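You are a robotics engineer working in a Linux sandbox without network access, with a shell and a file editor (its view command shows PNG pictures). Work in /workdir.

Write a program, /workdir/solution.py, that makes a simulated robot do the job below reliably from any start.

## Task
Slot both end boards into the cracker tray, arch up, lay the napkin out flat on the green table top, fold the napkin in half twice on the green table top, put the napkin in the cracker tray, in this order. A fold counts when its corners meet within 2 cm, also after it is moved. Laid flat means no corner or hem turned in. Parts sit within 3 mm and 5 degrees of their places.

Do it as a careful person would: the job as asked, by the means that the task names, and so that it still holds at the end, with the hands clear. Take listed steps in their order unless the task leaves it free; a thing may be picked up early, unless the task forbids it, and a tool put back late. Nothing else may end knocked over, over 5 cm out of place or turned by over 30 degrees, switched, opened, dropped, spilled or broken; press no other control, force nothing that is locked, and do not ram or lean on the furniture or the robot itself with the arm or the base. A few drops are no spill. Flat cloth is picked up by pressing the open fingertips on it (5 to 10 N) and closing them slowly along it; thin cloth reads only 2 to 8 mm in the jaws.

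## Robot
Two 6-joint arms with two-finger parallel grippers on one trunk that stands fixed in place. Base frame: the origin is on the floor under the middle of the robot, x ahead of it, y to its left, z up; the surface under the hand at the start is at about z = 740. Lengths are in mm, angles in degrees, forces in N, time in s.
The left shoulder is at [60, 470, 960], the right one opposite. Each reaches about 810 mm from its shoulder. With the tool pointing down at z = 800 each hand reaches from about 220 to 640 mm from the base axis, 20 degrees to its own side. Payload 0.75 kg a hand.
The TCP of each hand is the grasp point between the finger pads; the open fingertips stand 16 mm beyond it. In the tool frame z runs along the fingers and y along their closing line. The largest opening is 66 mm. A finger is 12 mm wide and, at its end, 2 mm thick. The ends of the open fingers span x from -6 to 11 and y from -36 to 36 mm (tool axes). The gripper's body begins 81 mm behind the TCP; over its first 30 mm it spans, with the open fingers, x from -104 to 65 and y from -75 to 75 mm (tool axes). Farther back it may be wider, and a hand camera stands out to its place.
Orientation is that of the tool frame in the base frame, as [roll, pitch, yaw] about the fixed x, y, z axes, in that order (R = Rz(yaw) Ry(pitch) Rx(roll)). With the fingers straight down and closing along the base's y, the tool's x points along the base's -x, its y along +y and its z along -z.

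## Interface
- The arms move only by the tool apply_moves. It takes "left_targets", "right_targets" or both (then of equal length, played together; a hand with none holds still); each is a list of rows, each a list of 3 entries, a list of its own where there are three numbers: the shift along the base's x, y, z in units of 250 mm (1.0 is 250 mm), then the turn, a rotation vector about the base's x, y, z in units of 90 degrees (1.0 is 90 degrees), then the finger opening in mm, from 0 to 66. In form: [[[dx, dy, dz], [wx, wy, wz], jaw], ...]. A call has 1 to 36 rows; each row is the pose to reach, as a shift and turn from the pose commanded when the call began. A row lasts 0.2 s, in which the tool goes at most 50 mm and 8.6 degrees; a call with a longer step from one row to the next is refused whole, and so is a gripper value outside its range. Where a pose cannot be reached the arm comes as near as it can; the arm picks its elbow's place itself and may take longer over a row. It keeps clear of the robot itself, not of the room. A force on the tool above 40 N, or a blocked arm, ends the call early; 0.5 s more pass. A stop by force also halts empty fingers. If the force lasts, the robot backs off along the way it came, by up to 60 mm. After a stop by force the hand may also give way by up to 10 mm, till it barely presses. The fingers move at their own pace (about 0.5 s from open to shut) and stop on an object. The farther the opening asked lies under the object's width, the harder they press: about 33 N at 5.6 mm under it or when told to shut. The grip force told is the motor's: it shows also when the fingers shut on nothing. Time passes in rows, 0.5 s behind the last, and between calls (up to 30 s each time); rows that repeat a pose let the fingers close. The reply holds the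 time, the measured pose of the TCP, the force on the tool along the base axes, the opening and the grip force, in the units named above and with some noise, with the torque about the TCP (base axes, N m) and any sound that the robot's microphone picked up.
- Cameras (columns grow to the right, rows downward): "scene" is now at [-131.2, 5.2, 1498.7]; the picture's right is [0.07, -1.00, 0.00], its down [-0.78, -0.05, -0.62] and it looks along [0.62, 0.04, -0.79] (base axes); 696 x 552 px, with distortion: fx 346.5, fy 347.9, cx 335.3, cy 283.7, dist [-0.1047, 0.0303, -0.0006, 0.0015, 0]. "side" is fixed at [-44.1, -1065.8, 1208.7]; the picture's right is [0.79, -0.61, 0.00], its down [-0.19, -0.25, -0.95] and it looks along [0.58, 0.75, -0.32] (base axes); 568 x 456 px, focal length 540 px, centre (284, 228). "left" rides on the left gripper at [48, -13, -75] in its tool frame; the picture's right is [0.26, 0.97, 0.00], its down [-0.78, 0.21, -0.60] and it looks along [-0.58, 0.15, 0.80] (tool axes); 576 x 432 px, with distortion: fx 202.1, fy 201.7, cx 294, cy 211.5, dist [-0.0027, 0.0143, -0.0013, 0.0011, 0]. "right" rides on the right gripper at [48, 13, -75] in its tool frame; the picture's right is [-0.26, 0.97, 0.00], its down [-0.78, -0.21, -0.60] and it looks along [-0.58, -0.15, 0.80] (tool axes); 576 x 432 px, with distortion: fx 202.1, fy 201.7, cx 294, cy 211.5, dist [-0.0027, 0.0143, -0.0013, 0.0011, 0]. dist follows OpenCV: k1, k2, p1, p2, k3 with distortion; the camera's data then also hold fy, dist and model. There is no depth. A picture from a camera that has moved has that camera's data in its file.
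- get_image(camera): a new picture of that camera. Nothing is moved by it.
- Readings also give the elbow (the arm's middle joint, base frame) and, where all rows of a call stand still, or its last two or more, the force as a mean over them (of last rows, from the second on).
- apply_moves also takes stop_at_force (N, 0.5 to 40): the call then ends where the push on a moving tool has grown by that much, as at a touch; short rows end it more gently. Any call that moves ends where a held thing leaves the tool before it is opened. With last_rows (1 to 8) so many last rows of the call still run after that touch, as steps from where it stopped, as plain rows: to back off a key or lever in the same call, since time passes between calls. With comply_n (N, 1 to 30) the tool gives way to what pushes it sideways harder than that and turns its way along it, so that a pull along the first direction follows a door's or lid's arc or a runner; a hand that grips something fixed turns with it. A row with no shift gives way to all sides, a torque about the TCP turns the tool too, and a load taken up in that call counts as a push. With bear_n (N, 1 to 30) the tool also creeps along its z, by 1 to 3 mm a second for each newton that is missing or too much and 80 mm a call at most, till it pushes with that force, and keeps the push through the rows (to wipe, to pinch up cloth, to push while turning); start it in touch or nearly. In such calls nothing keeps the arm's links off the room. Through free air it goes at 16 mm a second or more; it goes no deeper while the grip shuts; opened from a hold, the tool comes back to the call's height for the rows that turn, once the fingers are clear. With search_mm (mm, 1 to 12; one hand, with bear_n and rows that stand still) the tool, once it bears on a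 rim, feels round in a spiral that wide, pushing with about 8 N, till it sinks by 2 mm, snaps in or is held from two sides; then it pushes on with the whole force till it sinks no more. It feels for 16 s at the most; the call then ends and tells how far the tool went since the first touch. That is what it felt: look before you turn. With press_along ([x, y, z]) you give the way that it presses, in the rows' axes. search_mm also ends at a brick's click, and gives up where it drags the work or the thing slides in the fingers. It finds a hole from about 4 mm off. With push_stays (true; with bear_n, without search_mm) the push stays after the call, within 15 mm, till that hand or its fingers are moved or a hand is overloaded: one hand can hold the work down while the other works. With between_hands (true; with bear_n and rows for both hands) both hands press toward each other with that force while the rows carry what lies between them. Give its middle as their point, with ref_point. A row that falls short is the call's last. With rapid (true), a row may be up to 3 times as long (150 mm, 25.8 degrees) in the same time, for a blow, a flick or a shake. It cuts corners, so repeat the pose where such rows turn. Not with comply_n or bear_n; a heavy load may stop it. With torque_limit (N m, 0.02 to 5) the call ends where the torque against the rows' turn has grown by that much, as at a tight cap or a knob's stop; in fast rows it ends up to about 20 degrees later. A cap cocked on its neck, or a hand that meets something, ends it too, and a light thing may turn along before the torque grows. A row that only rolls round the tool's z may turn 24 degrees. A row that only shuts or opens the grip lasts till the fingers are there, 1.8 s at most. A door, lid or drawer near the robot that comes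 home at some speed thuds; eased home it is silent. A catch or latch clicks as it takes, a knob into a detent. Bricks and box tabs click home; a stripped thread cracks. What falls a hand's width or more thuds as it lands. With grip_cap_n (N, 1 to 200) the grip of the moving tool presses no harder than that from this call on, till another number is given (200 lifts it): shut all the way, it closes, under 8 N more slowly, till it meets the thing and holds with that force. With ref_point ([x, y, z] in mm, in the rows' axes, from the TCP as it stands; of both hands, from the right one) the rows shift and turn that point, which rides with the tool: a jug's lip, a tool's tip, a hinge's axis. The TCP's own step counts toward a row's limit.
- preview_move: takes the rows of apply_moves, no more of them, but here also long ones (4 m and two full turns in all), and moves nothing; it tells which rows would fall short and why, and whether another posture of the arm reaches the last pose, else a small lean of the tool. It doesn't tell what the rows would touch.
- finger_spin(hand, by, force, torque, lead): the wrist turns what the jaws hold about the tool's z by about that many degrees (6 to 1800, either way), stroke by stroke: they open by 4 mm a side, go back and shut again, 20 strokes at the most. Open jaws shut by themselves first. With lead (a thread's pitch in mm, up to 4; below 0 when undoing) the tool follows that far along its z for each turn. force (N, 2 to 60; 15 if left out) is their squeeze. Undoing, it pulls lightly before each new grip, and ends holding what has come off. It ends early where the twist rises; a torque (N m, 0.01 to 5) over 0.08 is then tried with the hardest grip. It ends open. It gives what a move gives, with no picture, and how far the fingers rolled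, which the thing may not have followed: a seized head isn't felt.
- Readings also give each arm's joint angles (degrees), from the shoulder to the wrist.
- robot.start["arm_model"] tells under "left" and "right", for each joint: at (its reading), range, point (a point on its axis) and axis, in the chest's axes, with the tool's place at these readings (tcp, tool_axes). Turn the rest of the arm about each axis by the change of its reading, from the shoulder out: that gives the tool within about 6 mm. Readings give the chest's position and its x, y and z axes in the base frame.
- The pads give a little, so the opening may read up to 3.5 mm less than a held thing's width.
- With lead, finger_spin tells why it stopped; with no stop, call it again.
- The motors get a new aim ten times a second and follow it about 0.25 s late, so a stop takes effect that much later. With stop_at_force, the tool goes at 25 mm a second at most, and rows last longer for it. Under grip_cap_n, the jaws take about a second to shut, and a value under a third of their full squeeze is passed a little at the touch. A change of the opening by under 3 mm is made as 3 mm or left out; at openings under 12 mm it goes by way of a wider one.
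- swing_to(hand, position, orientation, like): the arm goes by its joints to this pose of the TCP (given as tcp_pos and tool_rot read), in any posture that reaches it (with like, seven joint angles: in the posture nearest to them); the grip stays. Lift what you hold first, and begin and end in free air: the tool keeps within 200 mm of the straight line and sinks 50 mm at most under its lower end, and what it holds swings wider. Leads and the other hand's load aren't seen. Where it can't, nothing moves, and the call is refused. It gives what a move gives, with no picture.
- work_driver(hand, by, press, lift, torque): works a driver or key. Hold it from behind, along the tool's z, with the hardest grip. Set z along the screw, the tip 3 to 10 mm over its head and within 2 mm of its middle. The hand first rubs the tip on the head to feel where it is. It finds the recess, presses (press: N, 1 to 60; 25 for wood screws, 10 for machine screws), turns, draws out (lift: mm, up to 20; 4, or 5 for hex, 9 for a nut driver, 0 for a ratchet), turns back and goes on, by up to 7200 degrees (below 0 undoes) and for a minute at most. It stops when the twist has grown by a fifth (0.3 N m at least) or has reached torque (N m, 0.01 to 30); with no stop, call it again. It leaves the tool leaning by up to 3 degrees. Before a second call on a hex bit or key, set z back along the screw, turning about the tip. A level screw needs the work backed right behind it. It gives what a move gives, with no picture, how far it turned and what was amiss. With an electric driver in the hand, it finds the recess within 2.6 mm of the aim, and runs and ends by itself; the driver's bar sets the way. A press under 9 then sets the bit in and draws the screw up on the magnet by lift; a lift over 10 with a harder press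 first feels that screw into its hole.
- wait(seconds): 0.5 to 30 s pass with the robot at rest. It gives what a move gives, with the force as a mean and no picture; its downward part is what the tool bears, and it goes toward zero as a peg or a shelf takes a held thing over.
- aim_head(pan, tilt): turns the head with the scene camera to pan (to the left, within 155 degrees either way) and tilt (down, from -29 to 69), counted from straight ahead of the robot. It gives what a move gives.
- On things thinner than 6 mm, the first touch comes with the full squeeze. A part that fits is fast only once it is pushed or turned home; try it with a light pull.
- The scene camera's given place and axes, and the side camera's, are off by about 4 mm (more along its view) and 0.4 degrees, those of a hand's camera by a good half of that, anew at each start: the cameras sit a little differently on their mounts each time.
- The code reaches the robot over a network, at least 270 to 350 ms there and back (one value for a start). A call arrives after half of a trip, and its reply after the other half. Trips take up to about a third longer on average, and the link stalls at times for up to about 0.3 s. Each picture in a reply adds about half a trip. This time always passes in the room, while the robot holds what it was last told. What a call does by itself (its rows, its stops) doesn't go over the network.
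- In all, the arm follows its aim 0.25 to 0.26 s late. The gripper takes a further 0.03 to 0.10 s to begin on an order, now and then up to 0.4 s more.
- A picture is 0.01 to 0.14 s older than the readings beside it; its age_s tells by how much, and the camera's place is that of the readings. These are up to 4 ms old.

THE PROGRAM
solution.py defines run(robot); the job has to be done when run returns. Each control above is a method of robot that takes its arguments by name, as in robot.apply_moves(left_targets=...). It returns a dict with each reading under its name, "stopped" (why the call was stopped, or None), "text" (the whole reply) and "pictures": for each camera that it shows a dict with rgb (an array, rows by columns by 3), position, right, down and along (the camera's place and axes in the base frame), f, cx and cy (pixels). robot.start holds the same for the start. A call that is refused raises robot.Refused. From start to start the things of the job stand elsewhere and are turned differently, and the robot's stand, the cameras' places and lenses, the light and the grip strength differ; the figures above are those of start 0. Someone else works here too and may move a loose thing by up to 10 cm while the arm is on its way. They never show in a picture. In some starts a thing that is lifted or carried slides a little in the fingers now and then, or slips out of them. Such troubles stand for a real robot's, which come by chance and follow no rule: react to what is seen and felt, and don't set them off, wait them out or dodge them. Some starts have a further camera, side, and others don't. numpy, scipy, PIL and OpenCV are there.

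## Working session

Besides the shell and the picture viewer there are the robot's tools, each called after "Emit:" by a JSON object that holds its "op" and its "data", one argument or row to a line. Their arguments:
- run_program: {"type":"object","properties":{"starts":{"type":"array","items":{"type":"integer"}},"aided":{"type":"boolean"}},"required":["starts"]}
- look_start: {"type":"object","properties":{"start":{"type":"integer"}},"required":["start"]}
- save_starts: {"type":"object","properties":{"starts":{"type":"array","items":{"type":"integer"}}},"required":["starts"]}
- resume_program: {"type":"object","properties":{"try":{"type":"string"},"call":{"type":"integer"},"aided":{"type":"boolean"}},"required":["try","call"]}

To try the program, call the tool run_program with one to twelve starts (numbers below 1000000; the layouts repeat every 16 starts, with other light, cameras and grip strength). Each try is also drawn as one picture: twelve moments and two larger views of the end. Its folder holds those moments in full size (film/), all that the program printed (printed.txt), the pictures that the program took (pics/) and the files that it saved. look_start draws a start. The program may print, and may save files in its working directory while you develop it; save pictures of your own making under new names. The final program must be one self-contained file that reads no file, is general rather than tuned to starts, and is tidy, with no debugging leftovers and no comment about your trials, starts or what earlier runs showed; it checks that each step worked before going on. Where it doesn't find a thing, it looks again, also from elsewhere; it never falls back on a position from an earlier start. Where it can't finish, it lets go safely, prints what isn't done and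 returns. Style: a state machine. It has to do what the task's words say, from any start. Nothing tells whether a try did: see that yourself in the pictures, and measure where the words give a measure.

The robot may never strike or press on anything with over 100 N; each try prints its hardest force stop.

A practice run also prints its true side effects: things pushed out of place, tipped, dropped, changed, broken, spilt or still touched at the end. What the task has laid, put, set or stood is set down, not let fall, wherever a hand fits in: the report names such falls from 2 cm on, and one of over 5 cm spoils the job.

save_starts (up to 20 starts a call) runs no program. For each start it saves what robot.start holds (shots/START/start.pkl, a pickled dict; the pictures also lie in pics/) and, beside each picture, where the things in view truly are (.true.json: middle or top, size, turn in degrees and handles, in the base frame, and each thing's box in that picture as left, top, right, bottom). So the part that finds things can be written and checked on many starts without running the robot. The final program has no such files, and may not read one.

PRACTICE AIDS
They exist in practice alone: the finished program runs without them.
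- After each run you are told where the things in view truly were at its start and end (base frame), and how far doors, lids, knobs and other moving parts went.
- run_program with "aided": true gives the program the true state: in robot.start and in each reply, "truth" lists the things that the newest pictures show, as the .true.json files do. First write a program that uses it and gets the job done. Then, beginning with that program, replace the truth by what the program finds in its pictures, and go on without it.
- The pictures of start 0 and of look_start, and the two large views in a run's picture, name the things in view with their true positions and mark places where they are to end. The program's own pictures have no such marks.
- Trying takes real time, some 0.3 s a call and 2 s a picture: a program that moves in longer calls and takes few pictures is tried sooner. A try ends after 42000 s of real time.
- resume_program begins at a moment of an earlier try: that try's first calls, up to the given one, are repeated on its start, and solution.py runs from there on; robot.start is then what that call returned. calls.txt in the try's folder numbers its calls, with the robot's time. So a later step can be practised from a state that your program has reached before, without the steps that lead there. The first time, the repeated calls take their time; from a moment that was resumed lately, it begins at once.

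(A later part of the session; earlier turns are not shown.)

```bash
cd /workdir; for s in 48 50 51 52 53 57 58; do echo "== $s"; grep -n -A12 "===== fold" runs/065_start$s/dev.txt | grep -E "lay end" ; grep -B8 "===== check_fold" runs/065_start$s/dev.txt | grep -E "follow|released" | cut -c1-230 | head -12; done 2>&1 | head -80; cat dev/t79.py; sed -n 1,60p dev/harness.py
```

```text
== 48
175-[215 t486 r1939] lay end [300. 110.] line 90 travel [-1.  0.] run 225
258-[297 t728 r3464] lay end [310. 110.] line 90 travel [-1.  0.] run 225
[221 t505 r2061] follow l tip [452. 200. 759.] F [-1. -0. -4.] gap 2.3 fl 1.5 r tip [ 458. -100.  770.] F [-1.  2. -3.] gap 1.9 fl 2.2 (311,-129,1) (600,-126,1) (601,221,1) (296,214,1) top 45 open 0.88 d [289 305 343 347 455 456]
[222 t509 r2096] follow l tip [525. 270. 908.] F [-7.  2. -1.] gap 2.3 fl 1.5 r tip [526. -47. 911.] F [-6. -5. -1.] gap 1.9 fl 2.2 (538,-58,19) (543,-64,20) (531,281,12) (527,280,10) top 187 open 0.08 d [  5   8 338 339 345 345]
[223 t512 r2127] follow l tip [300. 265. 746.] F [2. 0. 1.] gap 2.3 fl 1.5 r tip [301. -46. 748.] F [ 2.  4. -1.] gap 1.9 fl 2.2 (452,-62,1) (456,-65,2) (454,282,1) (452,283,1) top 23 open 0.49 d [  2   5 344 345 347 348]
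[225 t516 r2159] released (452,-62,1) (456,-65,2) (453,283,1) (451,283,1) top 21 open 0.50 d [  2   5 345 345 348 348]
[227 t530 r2268] follow l tip [334. -24. 808.] F [ 4. -6. -2.] gap 2.1 fl 1.5 (452,-62,1) (456,-64,2) (449,-58,3) (465,-34,3) top 82 open 0.27 d [ 5  5  9 29 31 31]
[228 t532 r2281] follow l tip [302. -46. 751.] F [ 0. -1.  2.] gap 2.1 fl 1.5 (448,-67,1) (452,-70,2) (433,-84,1) (450,-64,3) top 26 open 0.27 d [ 4  5  6 23 24 26]
[230 t540 r2336] released (443,-70,1) (447,-73,2) (423,-89,1) (443,-69,3) top 30 open 0.27 d [ 2  5  6 28 28 29]
[303 t742 r3544] follow l tip [457. 180. 759.] F [ 1. -0. -3.] gap 2.1 fl 1.4 r tip [ 437. -121.  758.] F [-0. -0. -2.] gap 2.1 fl 2.3 (606,191,2) (584,-150,1) (284,-131,1) (309,208,1) top 34 open 0.89 d [297 301 340 342 451 455]
[304 t746 r3580] follow l tip [532. 266. 907.] F [-8.  3. -0.] gap 2.1 fl 1.4 r tip [534. -46. 910.] F [-7. -6. -2.] gap 2.1 fl 2.3 (540,273,15) (545,-63,25) (540,-63,19) (537,270,14) top 189 open 0.08 d [  4   8 333 333 336 336]
[305 t750 r3619] follow l tip [311. 264. 747.] F [ 2. -0.  1.] gap 2.1 fl 1.4 r tip [309. -43. 747.] F [ 3.  6. -2.] gap 2.1 fl 2.3 (461,279,6) (462,-61,3) (460,-60,2) (458,281,5) top 23 open 0.48 d [  2   4 339 340 341 342]
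[307 t754 r3651] released (460,279,6) (462,-61,3) (459,-60,1) (457,281,5) top 23 open 0.50 d [  4   4 339 340 341 342]
[309 t767 r3768] follow l tip [342. -23. 806.] F [ 6. -9. -2.] gap 1.9 fl 1.4 (456,-57,5) (462,-63,2) (459,-60,1) (473,-30,1) top 81 open 0.28 d [ 4  6  9 32 33 35]
== 50
197-[234 t604 r2495] lay end [300. 110.] line 90 travel [-1.  0.] run 225
[240 t624 r2587] follow l tip [434. 147. 760.] F [-0. -0. -2.] gap 2.1 fl 0.6 r tip [ 435. -156.  759.] F [-0. -1. -3.] gap 2.1 fl 1.7 (285,-182,2) (585,-179,1) (588,166,1) (287,164,1) top 35 open 0.89 d [300 301 345 346 454 461]
[241 t628 r2616] follow l tip [524. 270. 906.] F [-7.  3. -1.] gap 2.1 fl 0.6 r tip [524. -47. 909.] F [-8. -9. -2.] gap 2.1 fl 1.7 (535,-64,14) (539,-63,19) (539,280,15) (540,274,12) top 185 open 0.08 d [  6   7 337 338 343 344]
[242 t632 r2643] follow l tip [301. 265. 745.] F [ 2. -1.  2.] gap 2.1 fl 0.6 r tip [299. -46. 748.] F [ 2.  4. -2.] gap 2.1 fl 1.7 (458,-66,1) (457,-64,2) (461,280,2) (460,279,1) top 23 open 0.49 d [  2   2 343 344 345 346]
[244 t635 r2664] released (458,-66,1) (457,-64,2) (461,280,2) (460,279,1) top 23 open 0.49 d [  2   2 343 344 345 346]
[246 t648 r2778] follow l tip [332. -24. 807.] F [ 2. -5. -1.] gap 2.1 fl 0.6 (458,-66,1) (457,-64,2) (455,-68,2) (470,-44,3) top 84 open 0.26 d [ 2  4  4 24 25 28]
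[247 t650 r2795] follow l tip [300. -46. 749.] F [ 1. -1.  2.] gap 2.1 fl 0.6 (456,-70,1) (455,-68,2) (438,-90,1) (453,-75,3) top 27 open 0.27 d [ 2  6  7 21 27 28]
[249 t658 r2853] released (456,-71,1) (455,-69,2) (437,-90,1) (453,-76,3) top 20 open 0.27 d [ 2  6  7 21 27 28]
== 51
129-[156 t379 r1586] lay end [310. 134.] line 90 travel [-1.  0.] run 225
[162 t398 r1677] follow l tip [449. 252. 758.] F [ 1.  0. -3.] gap 2.3 fl -0.7 r tip [438. -50. 761.] F [ 0. -0. -3.] gap 2.0 fl 2.1 (597,279,2) (293,276,1) (283,-68,1) (585,-68,1) top 36 open 0.89 d [302 304 344 347 451 468]
[163 t402 r1703] follow l tip [532. 288. 905.] F [-7.  2. -1.] gap 2.3 fl -0.7 r tip [537. -19. 912.] F [-10.  -9.  -2.] gap 2.0 fl 2.1 (534,311,9) (530,304,10) (561,-35,22) (560,-32,22) top 188 open 0.11 d [  3   8 338 341 344 34
[164 t406 r1730] follow l tip [311. 287. 744.] F [ 1. -0.  3.] gap 2.3 fl -0.7 r tip [310. -19. 749.] F [ 4.  6. -2.] gap 2.0 fl 2.1 (462,312,2) (457,306,1) (457,-40,1) (461,-35,1) top 23 open 0.51 d [  6   8 341 346 347 352]
[166 t409 r1761] released (462,312,2) (456,306,1) (456,-40,1) (461,-35,1) top 20 open 0.51 d [  7   9 341 346 347 352]
[168 t422 r1897] follow l tip [342.   1. 806.] F [ 5. -8. -2.] gap 2.2 fl -0.7 (460,-24,2) (470,-4,5) (456,-40,2) (461,-36,2) top 80 open 0.27 d [ 6 12 16 23 33 39]
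[169 t424 r1913] follow l tip [311. -17. 746.] F [1. 0. 3.] gap 2.3 fl -0.7 (447,-47,3) (461,-27,4) (454,-44,1) (458,-41,2) top 20 open 0.26 d [ 5  8 13 14 19 24]
[171 t432 r2000] released (451,-45,3) (464,-24,5) (455,-44,1) (460,-41,1) top 18 open 0.26 d [ 5  6 10 18 22 25]
== 52
105-[129 t292 r1349] lay end [350. 134.] line 90 travel [-1.  0.] run 225
[135 t311 r1428] follow l tip [431. 274. 757.] F [ 0. -0. -4.] gap 2.2 fl 0.3 r tip [429. -20. 762.] F [ 0.  1. -3.] gap 2.0 fl 1.6 (574,-52,2) (579,295,1) (275,306,1) (274,-40,1) top 38 open 0.90 d [300 304 346 347 453 466]
[136 t315 r1453] follow l tip [572. 287. 909.] F [-8.  2. -2.] gap 2.2 fl 0.3 r tip [570. -19. 907.] F [0. 0. 1.] gap 2.0 fl 1.6 (601,-36,18) (576,304,12) (575,306,14) (544,-30,17) top 186 open 0.09 d [  3  57 336 337 341 343]
[137 t318 r1478] follow l tip [352. 286. 744.] F [ 1. -0.  2.] gap 2.2 fl 0.3 r tip [352. -19. 748.] F [ 5.  7. -3.] gap 2.0 fl 1.6 (503,-37,2) (503,308,1) (498,311,1) (502,-34,1) top 22 open 0.48 d [  3   6 342 345 345 348]
[139 t321 r1503] released (503,-37,2) (502,308,1) (498,311,1) (502,-34,1) top 21 open 0.49 d [  3   5 342 345 345 348]
[141 t335 r1607] follow l tip [384.   4. 804.] F [ 7. -9. -1.] gap 2.2 fl 0.3 (502,-38,5) (502,-10,4) (514,-6,5) (502,-34,1) top 80 open 0.27 d [ 6 13 24 28 31 34]
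[142 t337 r1620] follow l tip [351. -22. 751.] F [ 0. -1.  3.] gap 2.5 fl 0.3 (502,-39,2) (492,-35,3) (503,-36,4) (502,-34,1) top 30 open 0.26 d [ 4  4  5 10 11 11]
[144 t344 r1677] released (502,-39,2) (492,-35,3) (501,-35,4) (502,-34,1) top 17 open 0.25 d [ 3  5  5  9 10 11]
== 53
85-[115 t264 r1008] lay end [300. 110.] line 90 travel [-1.  0.] run 225
[121 t283 r1115] follow l tip [455. 193. 759.] F [-0. -0. -3.] gap 2.3 fl -0.3 r tip [ 450. -106.  762.] F [-0.  0. -2.] gap 2.0 fl 1.1 (607,223,1) (303,218,1) (299,-129,1) (597,-125,1) top 38 open 0.89 d [298 304 347 348 452 468]
[122 t287 r1143] follow l tip [524. 268. 905.] F [-5.  1. -1.] gap 2.3 fl -0.3 r tip [526. -43. 907.] F [3. 2. 1.] gap 2.0 fl 1.1 (530,290,10) (531,285,9) (538,-55,10) (538,-53,16) top 183 open 0.09 d [  5   6 338 340 343 345]
[123 t291 r1172] follow l tip [301. 264. 745.] F [ 1. -0.  2.] gap 2.2 fl -0.3 r tip [298. -46. 746.] F [ 4.  5. -2.] gap 2.0 fl 1.1 (456,287,2) (453,283,1) (453,-62,4) (450,-59,4) top 22 open 0.50 d [  4   5 342 345 346 349]
[125 t294 r1195] released (455,287,2) (452,283,1) (453,-62,4) (450,-59,4) top 22 open 0.51 d [  4   5 342 345 346 349]
[127 t308 r1389] follow l tip [330. -23. 806.] F [-0.  1. -2.] gap 2.2 fl -0.3 (452,-64,5) (466,-35,4) (453,-62,3) (449,-60,4) top 82 open 0.28 d [ 3  5  5 30 30 32]
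[128 t310 r1402] follow l tip [299. -47. 745.] F [ 0. -1.  1.] gap 2.3 fl -0.3 (445,-76,3) (458,-56,3) (451,-66,2) (447,-65,2) top 21 open 0.27 d [ 4 11 12 12 14 24]
[130 t313 r1425] released (445,-76,3) (457,-57,3) (451,-66,2) (447,-65,2) top 17 open 0.27 d [ 4 11 11 12 13 22]
== 57
151-[186 t460 r1816] lay end [280.  98.] line 90 travel [-1.  0.] run 225
[192 t479 r1928] follow l tip [421. 200. 760.] F [ 0.  0. -3.] gap 2.1 fl -1.0 r tip [ 412. -105.  760.] F [-0.  0. -3.] gap 1.5 fl 2.6 (263,-121,1) (569,-124,1) (577,225,1) (273,226,1) top 37 open 0.91 d [304 306 347 349 458 467]
[193 t483 r1970] follow l tip [505. 252. 909.] F [-5.  2. -0.] gap 2.1 fl -1.0 r tip [506. -57. 911.] F [7. 6. 0.] gap 1.5 fl 2.6 (519,-72,13) (519,-70,17) (516,277,14) (515,274,14) top 187 open 0.11 d [  3   4 344 346 347 349]
[194 t487 r2011] follow l tip [281. 255. 744.] F [ 1. -1.  2.] gap 2.1 fl -1.0 r tip [278. -58. 748.] F [-1. -0.  2.] gap 1.5 fl 2.6 (434,-72,1) (439,-70,1) (441,279,2) (440,275,1) top 22 open 0.50 d [  4   5 345 347 349 351]
[196 t490 r2038] released (432,-72,1) (437,-70,1) (441,277,2) (439,274,1) top 22 open 0.50 d [  4   5 344 346 347 349]
[198 t503 r2156] follow l tip [308. -37. 806.] F [-4.  8. -0.] gap 1.8 fl -1.0 (431,-72,1) (436,-70,1) (429,-75,3) (449,-47,2) top 82 open 0.27 d [ 4  5  9 26 31 34]
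[199 t505 r2173] follow l tip [282. -57. 746.] F [ 0. -0.  3.] gap 1.8 fl -1.0 (427,-82,1) (432,-80,1) (413,-95,2) (434,-74,3) top 21 open 0.27 d [ 5  7 11 19 24 30]
[201 t508 r2193] released (425,-82,1) (430,-80,1) (413,-95,2) (435,-73,3) top 25 open 0.28 d [ 5  9 14 18 23 31]
== 58
123-[149 t366 r1592] lay end [280.  98.] line 90 travel [-1.  0.] run 225
[155 t387 r1697] follow l tip [431. 266. 759.] F [-0. -1. -3.] gap 2.0 fl 0.4 r tip [425. -42. 760.] F [ 1.  2. -3.] gap 2.0 fl 3.2 (274,-62,1) (576,-64,1) (582,282,5) (281,283,1) top 36 open 0.89 d [301 302 345 346 455 462]
[156 t390 r1725] follow l tip [504. 258. 907.] F [-7.  3. -1.] gap 2.0 fl 0.4 r tip [505. -62. 911.] F [-9. -8. -2.] gap 2.0 fl 3.2 (514,-77,16) (517,-76,17) (510,266,11) (504,265,9) top 186 open 0.08 d [  3   6 341 342 342 343]
[157 t394 r1754] follow l tip [280. 256. 745.] F [1. 0. 3.] gap 2.0 fl 0.4 r tip [279. -58. 750.] F [2. 1. 2.] gap 2.0 fl 3.2 (433,-77,1) (435,-76,1) (436,269,6) (436,268,1) top 23 open 0.48 d [  2   5 344 345 345 346]
[159 t398 r1785] released (434,-77,1) (436,-76,1) (436,269,6) (435,268,1) top 21 open 0.49 d [  2   5 344 345 345 346]
[161 t411 r1919] follow l tip [313. -37. 807.] F [ 0. -1.  1.] gap 2.0 fl 0.4 (434,-77,1) (436,-76,1) (436,-50,8) (445,-35,5) top 82 open 0.26 d [ 2 18 27 28 42 44]
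[162 t413 r1940] follow l tip [278. -59. 747.] F [-0.  1.  0.] gap 2.0 fl 0.4 (434,-77,1) (436,-76,1) (428,-77,6) (435,-68,5) top 24 open 0.25 d [ 2  8  9  9 10 11]
[164 t416 r1967] released (433,-77,1) (435,-77,1) (427,-77,4) (433,-69,4) top 16 open 0.25 d [ 2  7  9  9  9 10]
from v import *
ims=[]
for run in ('065_start50','065_start51','065_start52','065_start53','065_start57','065_start58'):
    L=load_log(run); t=open('/workdir/runs/%s/dev.txt'%run).read().split('\n')
    st=sorted(glob.glob('/workdir/runs/%s/state_*.pkl'%run),key=lambda f:int(f[:-4].split('_')[-1]))[-1]
    l=[x for x in t if '] corner [' in x][0]; k=int(l[1:l.index(' ')]); n=[[float(v) for v in m.split()] for m in re.findall(r'\[([-\d. ]+)\]',l)]
    A=np.array(n[1]); out=unit(n[2]+[0]); g,sh=shot_at(L,k,st); along=np.cross(UP,out)
    u,v=np.meshgrid(np.arange(-70,70,1/3),np.arange(30,-70,-1/3))
    px=sh.pixels((A+u[...,None]*along+v[...,None]*out).reshape(-1,3)).reshape(*u.shape,2)
    im=sh.sample(sh.rgb,px)[:,:,::-1].astype(np.uint8).copy()
    for c in [x for x in L[k][2]['truth'] if x['name']=='napkin'][0]['own_corners']:
        d=np.array(c)-A; cv2.circle(im,(int((d@along+70)*3),int((30-d@out)*3)),3,(0,0,255),-1)
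    cv2.drawMarker(im,(210,90),(255,0,0)); 
    k2=[j for j in range(k+1,len(L)) if L[j][0]=='get_image' and L[j][1]['camera']=='right'][0]
    ims.append(np.vstack([im,L[k2][2]['pictures']['right']['rgb'][60:340,84:504,::-1]]))
cv2.imwrite('/workdir/v/a.png',np.vstack([np.hstack(ims[:3]),np.hstack(ims[3:])]))


# ================= dev harness (not part of the final program)
import pickle, time, traceback, os, sys
np.set_printoptions(precision=1, suppress=True, linewidth=200)
def _strip(r):
    r = dict(r)
    if r.get("pictures"): r["pictures"] = {k: {a: b for a, b in p.items() if a != "rgb"} for k, p in r["pictures"].items()}
    return r
class Recorder:
    def __init__(s, robot):
        s._r, s.start, s.Refused = robot, robot.start, robot.Refused
        s.log = [("start", {}, _strip(robot.start), 0)]; s.truth = robot.start.get("truth"); s.t0 = time.time(); s.time = robot.start.get("time", 0)
        s.out = open("dev.txt", "w")
    def __getattr__(s, name):
        def f(**k):
            t = time.time()
            try: r = getattr(s._r, name)(**k)
            except s.Refused as e:
                s.log.append((name, k, {"refused": str(e)}, time.time() - t)); s.note("REFUSED", name, str(e)[:300]); raise
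            s.log.append((name, k, _strip(r), time.time() - t))
            if r.get("truth"): s.truth = r["truth"]
            s.time = r.get("time", s.time)
            if r.get("stopped"): s.note("  stopped:", str(r["stopped"])[:200])
            for l in r.get("text", "").split("\n"):
                if "reach" in l or "sound" in l or "heard" in l: s.note("  text:", l[:200])
            return r
        return f
    def thing(s, name): return [t for t in s.truth or [] if t["name"] == name and "centre" in t]
    def note(s, *a):
        print("[%d t%.0f r%.0f]" % (len(s.log) - 1, s.time, time.time() - s.t0), *a, file=s.out); s.out.flush()
    def save(s): pickle.dump(s.log, open("log.pkl", "wb"))
R = None
def note(*a): R.note(*a)
def keep(rig, extra=None):
    pickle.dump(dict(head=rig.head_error, extra=extra, arms={a.name: (a.offsets, a.mount, a.side, a.jaw) for a in (rig.left, rig.right)}), open("state_%d.pkl" % (len(R.log) - 1), "wb"))
    R.note("kept state")
def restore(rig, path):
    d = pickle.load(open(path, "rb")); rig.head_error = d["head"]; rig.head_doubt=(1.0,0.12)
    for a in (rig.left, rig.right): a.offsets, a.mount, a.side, a.jaw = d["arms"][a.name]
    return d["extra"]
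def run(robot):
    global R
    R = Recorder(robot)
    try: experiment(R)
    except Exception:
        R.note(traceback.format_exc()); print(traceback.format_exc()[-150:])
    finally:
        R.save(); print("calls", len(R.log) - 1, "sim %.0f real %.0f" % (R.time, time.time() - R.t0))
```

```bash
cd /workdir; cat src/e_reach.py
```

```text
# ---------------------------------------------------------------- the table at one look, and where the hands can go

PLATFORM_X, PLATFORM_TOP, NEAREST_TOUCH, LOW_THINGS = 176.0, 828.0, 230.0, 68.0
DOWN = [0.0, 0.0, -1.0]
WIDE_GAP, PINCH_GAP, STROKE_GAP = 66.0, 46.0, 12.0

# From the napkin's white checks to its yellow ones: how much yellower, and how much redder, they are than the table.
GINGHAM_COLOURS = ((-0.1, 0.0, 0.1, 0.3, 0.5, 0.9), (0.165, 0.215, 0.255, 0.305, 0.345, 0.385))


def tip_pose(point, yaw, lean=0.0, toward=None):
    """Like tool_pose, for the point between the fingertips."""
    return tool_pose(point, yaw, lean, toward) @ pose([-PAD_X, 0, -TIP])


def touch_pose(point, yaw, lean, toward, gap):
    """Like tool_pose, for the lowest part of the fingertips."""
    T = tool_pose((0, 0, 0), yaw, lean, toward)
    return shifted(T, point - touch_of(T, gap))


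def touch_of(T, gap=0.0):
    ends = apply(T, box([-1.0, 9.4], [-gap / 2, gap / 2], [TIP]))
    return ends[ends[:, 2] < ends[:, 2].min() + 0.3].mean(axis=0)


def tip_of(T):
    return apply(T, [PAD_X, 0, TIP])


def tilt_of(T):
    """By how many degrees the fingertip on the tool's +y side stands higher than the other."""
    return math.degrees(math.asin(T[2, 1]))


def about_tips(T, swing):
    """The pose turned about its fingertips by a rotation vector."""
    return pose(tip_of(T) + turn(swing) @ (T[:3, 3] - tip_of(T)), turn(swing) @ T[:3, :3])


def tipped(T, angle):
    """The pose with its tilt grown by this angle."""
    return about_tips(T, unit(np.cross(T[:3, 1], UP)) * angle)


def hand_points(gap):
    """Points on the outside of the hand behind the fingertips, in the tool's axes."""
    half, carriers = gap / 2, min(gap / 2 + 56, 75)
    return np.vstack([box([-8, 16], [-half - 11, half + 11], [-5]), box([-17, 23], [-half - 24, half + 24], [-30]),
                      box([-25, 31], [-carriers, 0, carriers], [-48]), box([70], [-25, 0, 25], [-72, -110]),
                      box([-35, -20, 15, 32, 47, 62], [-76, -38, 0, 38, 76], [-78]), box([-35, 62], [-76, 0, 76], [-110]),
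                      box([-88, -70, -52], [-35, 0, 35], [-92]), box([-106], [-35, 0, 35], [-92, -130, -170, -215])])


def depth_in(mask):
    """For each cell, how many cells it lies inside the mask; below 0 outside."""
    return ndimage.distance_transform_edt(mask) - ndimage.distance_transform_edt(~mask)


def cloth_mask(shot, chart, z, allowed, least_wood=0.0):
    """The chart's cells that the gingham covers: its yellow checks and what is neither green nor wood round them.

    Sunlit white checks have the colour of wood, so a patch of that colour may be asked to have a least radius.
    """
    pixels = chart.pixels(shot, z)
    red, yellow, light = (shot.sample(image, pixels) for image in (shot.red, shot.yellow, shot.light))
    wood = cv2.GaussianBlur((red - np.interp(yellow, *GINGHAM_COLOURS)).astype(np.float32), (0, 0), 3 / chart.cell) > 0.045
    wood &= grown(grown(wood & (yellow < 0.33), -least_wood / chart.cell), 1.5 * least_wood / chart.cell)
    other = (red > 0.095) & (red < 0.46) & ~wood & (light * np.exp(red) > 0.8) & shot.clear(pixels) & allowed
    checks = other & (yellow > 0.3)
    pale = other & (red < 0.24) & (light > 0.7)
    near = 18 / chart.cell
    other = grown(grown(other, 2), -2)
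    parts = patches(grown(checks & grown(pale, near), 1.9 * near) & grown(other, -2))
    if not parts:
        return None
    core = max(parts, key=lambda part: np.sum(part & checks))
    if np.sum(core & checks) * chart.cell ** 2 < 250:
        return None
    return ndimage.binary_fill_holes(grown(core, 3) & other)


class Table:
    """The table top in a picture of the scene camera: the napkin, the free space and the height of all else.

    The top is seen from x = near on; its edge may lie nearer, hidden by the robot's platform.
    """

    def __init__(self, shot, tray):
        self.chart = chart = Chart((60, 960), (-760, 760), 2.0)
        green, top = table_region(shot, chart)
        pixels = chart.pixels(shot, TABLE_Z)
        light, self.yellow = shot.sample(shot.light, pixels), shot.sample(shot.yellow, pixels)
        self.red = shot.sample(shot.rgb[..., 0], pixels) / shot.table_rgb[0]
        lit = (green & (light > 0.8)).sum(axis=1)
        self.near = chart.x[np.argmax(lit > 0.45 * np.maximum(green.sum(axis=1), 200)), 0]
        hidden = shot.on_level(shot.pixels([[PLATFORM_X, 0, PLATFORM_TOP]]))[0, 0]
        self.edge = self.near + 8 if self.near > hidden + 18 else hidden - 12
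        top &= chart.x >= self.near
        rim = apply(tray, box([-127, 127], [-130, 130], [0, 45]))
        beside = ~chart.polygon(np.vstack([rim, shot.on_level(shot.pixels(rim))]))
        self.cloth = cloth_mask(shot, chart, TABLE_Z + 1, grown(top, 12) & beside, 16.0)
        self.stowed = cloth_mask(shot, chart, TABLE_Z + 14, chart.polygon(apply(tray, box([-104, 104], [-104, 104], [0]))))
        over = cloth_mask(shot, chart, TABLE_Z + WALL_TOP, chart.polygon(apply(tray, box([-170, 170], [-170, 170], [0]))))
        ring = chart.polygon(rim) & ~grown(chart.polygon(rim), -3)
        self.draped = over is not None and np.sum(over & ring) > 40
        free = green | ~shot.clear(pixels) | (False if self.cloth is None else grown(self.cloth, 4))
        free = grown(grown(free, 4), -4) & beside & top
        front = (chart.x < self.near + 8) & (chart.y < chart.y[top].max() - 10)
        self.berth = chart.cell * depth_in(free | front & beside)
        depth = chart.cell * ndimage.distance_transform_edt(~(free | front))
        paper = grown(grown(~free & (self.yellow < -0.09) & (light > 0.85), -3), 24)
        height = np.where(paper | ~top, np.minimum(3.3 * depth, 280), np.minimum(8 * depth, LOW_THINGS))
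        height[~beside] = WALL_TOP
        along, aside = np.abs(apply(inverse(tray), chart.place(np.moveaxis(np.indices(height.shape), 0, -1)))[..., :2]).transpose(2, 0, 1)
        arch = TRAY_FLOOR + np.interp(along, [50, BOARD_HALF], [BOARD_HEIGHT, 36])
        height = np.select([(along < BOARD_HALF) & (np.abs(aside - SLOT_Y) < 4), (along < 112) & (aside < 131), (along < 129) & (aside < 132)],
                           [arch, TRAY_FLOOR, WALL_TOP], height)
        height[chart.x < PLATFORM_X] = PLATFORM_TOP - TABLE_Z
        self.height = TABLE_Z + ndimage.maximum_filter(height, 7)

    def at(self, image, points):
        cells = np.clip(self.chart.cells(points).round().astype(int), 0, np.array(image.shape) - 1)
        return image[cells[..., 0], cells[..., 1]]

    def admits(self, T, gap):
        """Whether a hand at this pose keeps clear of the table and of what stands on it."""
        points = apply(T, hand_points(gap))
        return np.all(points[:, 2] > self.at(self.height, points) + 4)

    def crowding(self, points, margin, front):
        """By how many mm each set of points comes too near to other things, and reaches over this front line."""
        return (np.maximum(margin - self.at(self.berth, points).min(axis=-1), 0),
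                np.maximum(front - points[..., 0].min(axis=-1), 0))

    def bears(self, arm, T, gap):
        """The arm's slack for setting the fingertips down in this pose; below 0 if it cannot."""
        if tip_of(T)[0] < max(NEAREST_TOUCH, self.near + 4):
            return -1.0
        slack = min(arm.slack(T), arm.slack(shifted(T, UP * 45))) - 3
        return slack if slack < 0 or self.admits(T, gap) else -1.0

    def stances(self, arm, point, along, gap=PINCH_GAP, level=0.0):
        """(cost, pose) for both open fingertips on the table about a point, closing along a bearing."""
        found = []
        for yaw, lean in itertools.product((along + 90, along - 90), range(-45, 46, 5)):
            T = touch_pose(np.array([point[0], point[1], TABLE_Z + level]), yaw, lean, yaw, gap)
            slack = self.bears(arm, T, gap)
            if slack > 0:
                found.append(((lean / 25) ** 2 + effort(arm, T, slack), T))
        return found

    def holds(self, arm, point, yaw, last, twist):
        """(cost, pose) for the shut fingertips at a point in the air, as upright as may be, coming from the last pose."""
        found, outward = [], bearing(np.asarray(point) - SHOULDER[arm.name])
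        roll, low = arm.joints(last)[5], point[2] < TABLE_Z + 25
        leans = [(0, 0, 0)] + [(0, lean, outward + side) for lean in range(8, 81, 8)
                               for side in (0, -35, 35, -70, 70, -120, 120, 180) if abs(side) < 60 or lean < 40]
        leans += [(off, lean, yaw + off + side) for lean in range(6, 49, 6) for side in (0, 180)
                  for off in ({0, -twist, twist, -twist / 2, twist / 2} if low else (0,))]
        for off, lean, toward in leans:
            T = tip_pose(point, yaw + off, lean, toward)
            slack = arm.slack(T)
            if slack > 4 and abs(arm.joints(T)[5] - roll) < 120 and self.admits(T, PINCH_GAP if low else STROKE_GAP):
                found.append((lean / 30 + abs(off) / 40 + apart(T, last)[1] / 60 + max(14 - slack, 0) / 4
                              + 2 * (low and askew(T)), T))
        return found

    def carry(self, start, stations, twist=0.0):
        """Paths of poses from the start poses through stations (per arm: fingertip point and yaw), or None."""
        paths, last = {arm: [] for arm in start}, start
        for station in stations:
            found = best_together({arm: self.holds(arm, *station[arm], last[arm], twist) for arm in start}, 12)
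            if found is None or any(arm.slack(blend(last[arm], T, part)) < 1
                                    for arm, T in found[1].items() for part in (0.25, 0.5, 0.75)):
                return None
            last = found[1]
            for arm, T in last.items():
                paths[arm].append(T)
        return paths

    def strokes(self, arm, points, spin=0.0):
        """(cost, path) for fingertips that slide over the table through these points while they turn by this angle."""
        found, outward = [], bearing(max(np.subtract(points, SHOULDER[arm.name]), key=np.linalg.norm))
        for off, lean, side in itertools.product((0, -40, 40, -80, 80), range(0, 55, 9), (0, -45, 45, 180)):
            path, slack = [], 90.0 if lean or not side else -1.0
            for point, part in zip(points, np.linspace(-0.5, 0.5, len(points))):
                if slack > 0:
                    path.append(touch_pose(point, outward + 180 + off + part * spin, lean, outward + side, STROKE_GAP))
                    slack = min(slack, self.bears(arm, path[-1], STROKE_GAP))
            if slack > 0 and arm.follows(path):
                found.append(((lean / 25) ** 2 + (off / 90) ** 2 + max(11 - slack, 0) / 6, path))
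        return found


def effort(arm, T, slack):
    """A cost for a pose near the end of the arm's reach or of its wrist's roll."""
    return max(11 - slack, 0) / 6 + (max(abs(arm.joints(T)[5]) - 100, 0) / 50) ** 2


def askew(T):
    return abs(tilt_of(T)) > 0.6


def hands_apart(poses, gap):
    if len(poses) < 2:
        return True
    wrists = [apply(T, box([0], [0], [-115, -145, -175, -WRIST_TO_TCP])) for T in poses]
    bodies = [apply(T, hand_points(gap)) for T in poses]
    return math.dist(wrists[0][-1], wrists[1][-1]) > 185 and all(spatial.distance.cdist(a, b).min() > least for a, b, least in (
        (*bodies, 34), (wrists[0], bodies[1], 63), (wrists[1], bodies[0], 63)))


def best_together(options, gap):
    """The cheapest (cost, pose or path per arm) of each arm's options with which the hands keep apart, or None."""
    lists = [sorted(found, key=lambda option: option[0])[:24] for found in options.values()]
    for choice in sorted(itertools.product(*lists), key=lambda choice: sum(option[0] for option in choice)):
        if all(hands_apart(poses, gap) for poses in zip(*(np.reshape(option[1], (-1, 4, 4)) for option in choice))):
            return sum(option[0] for option in choice), {arm: option[1] for arm, option in zip(options, choice)}
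    return None
```

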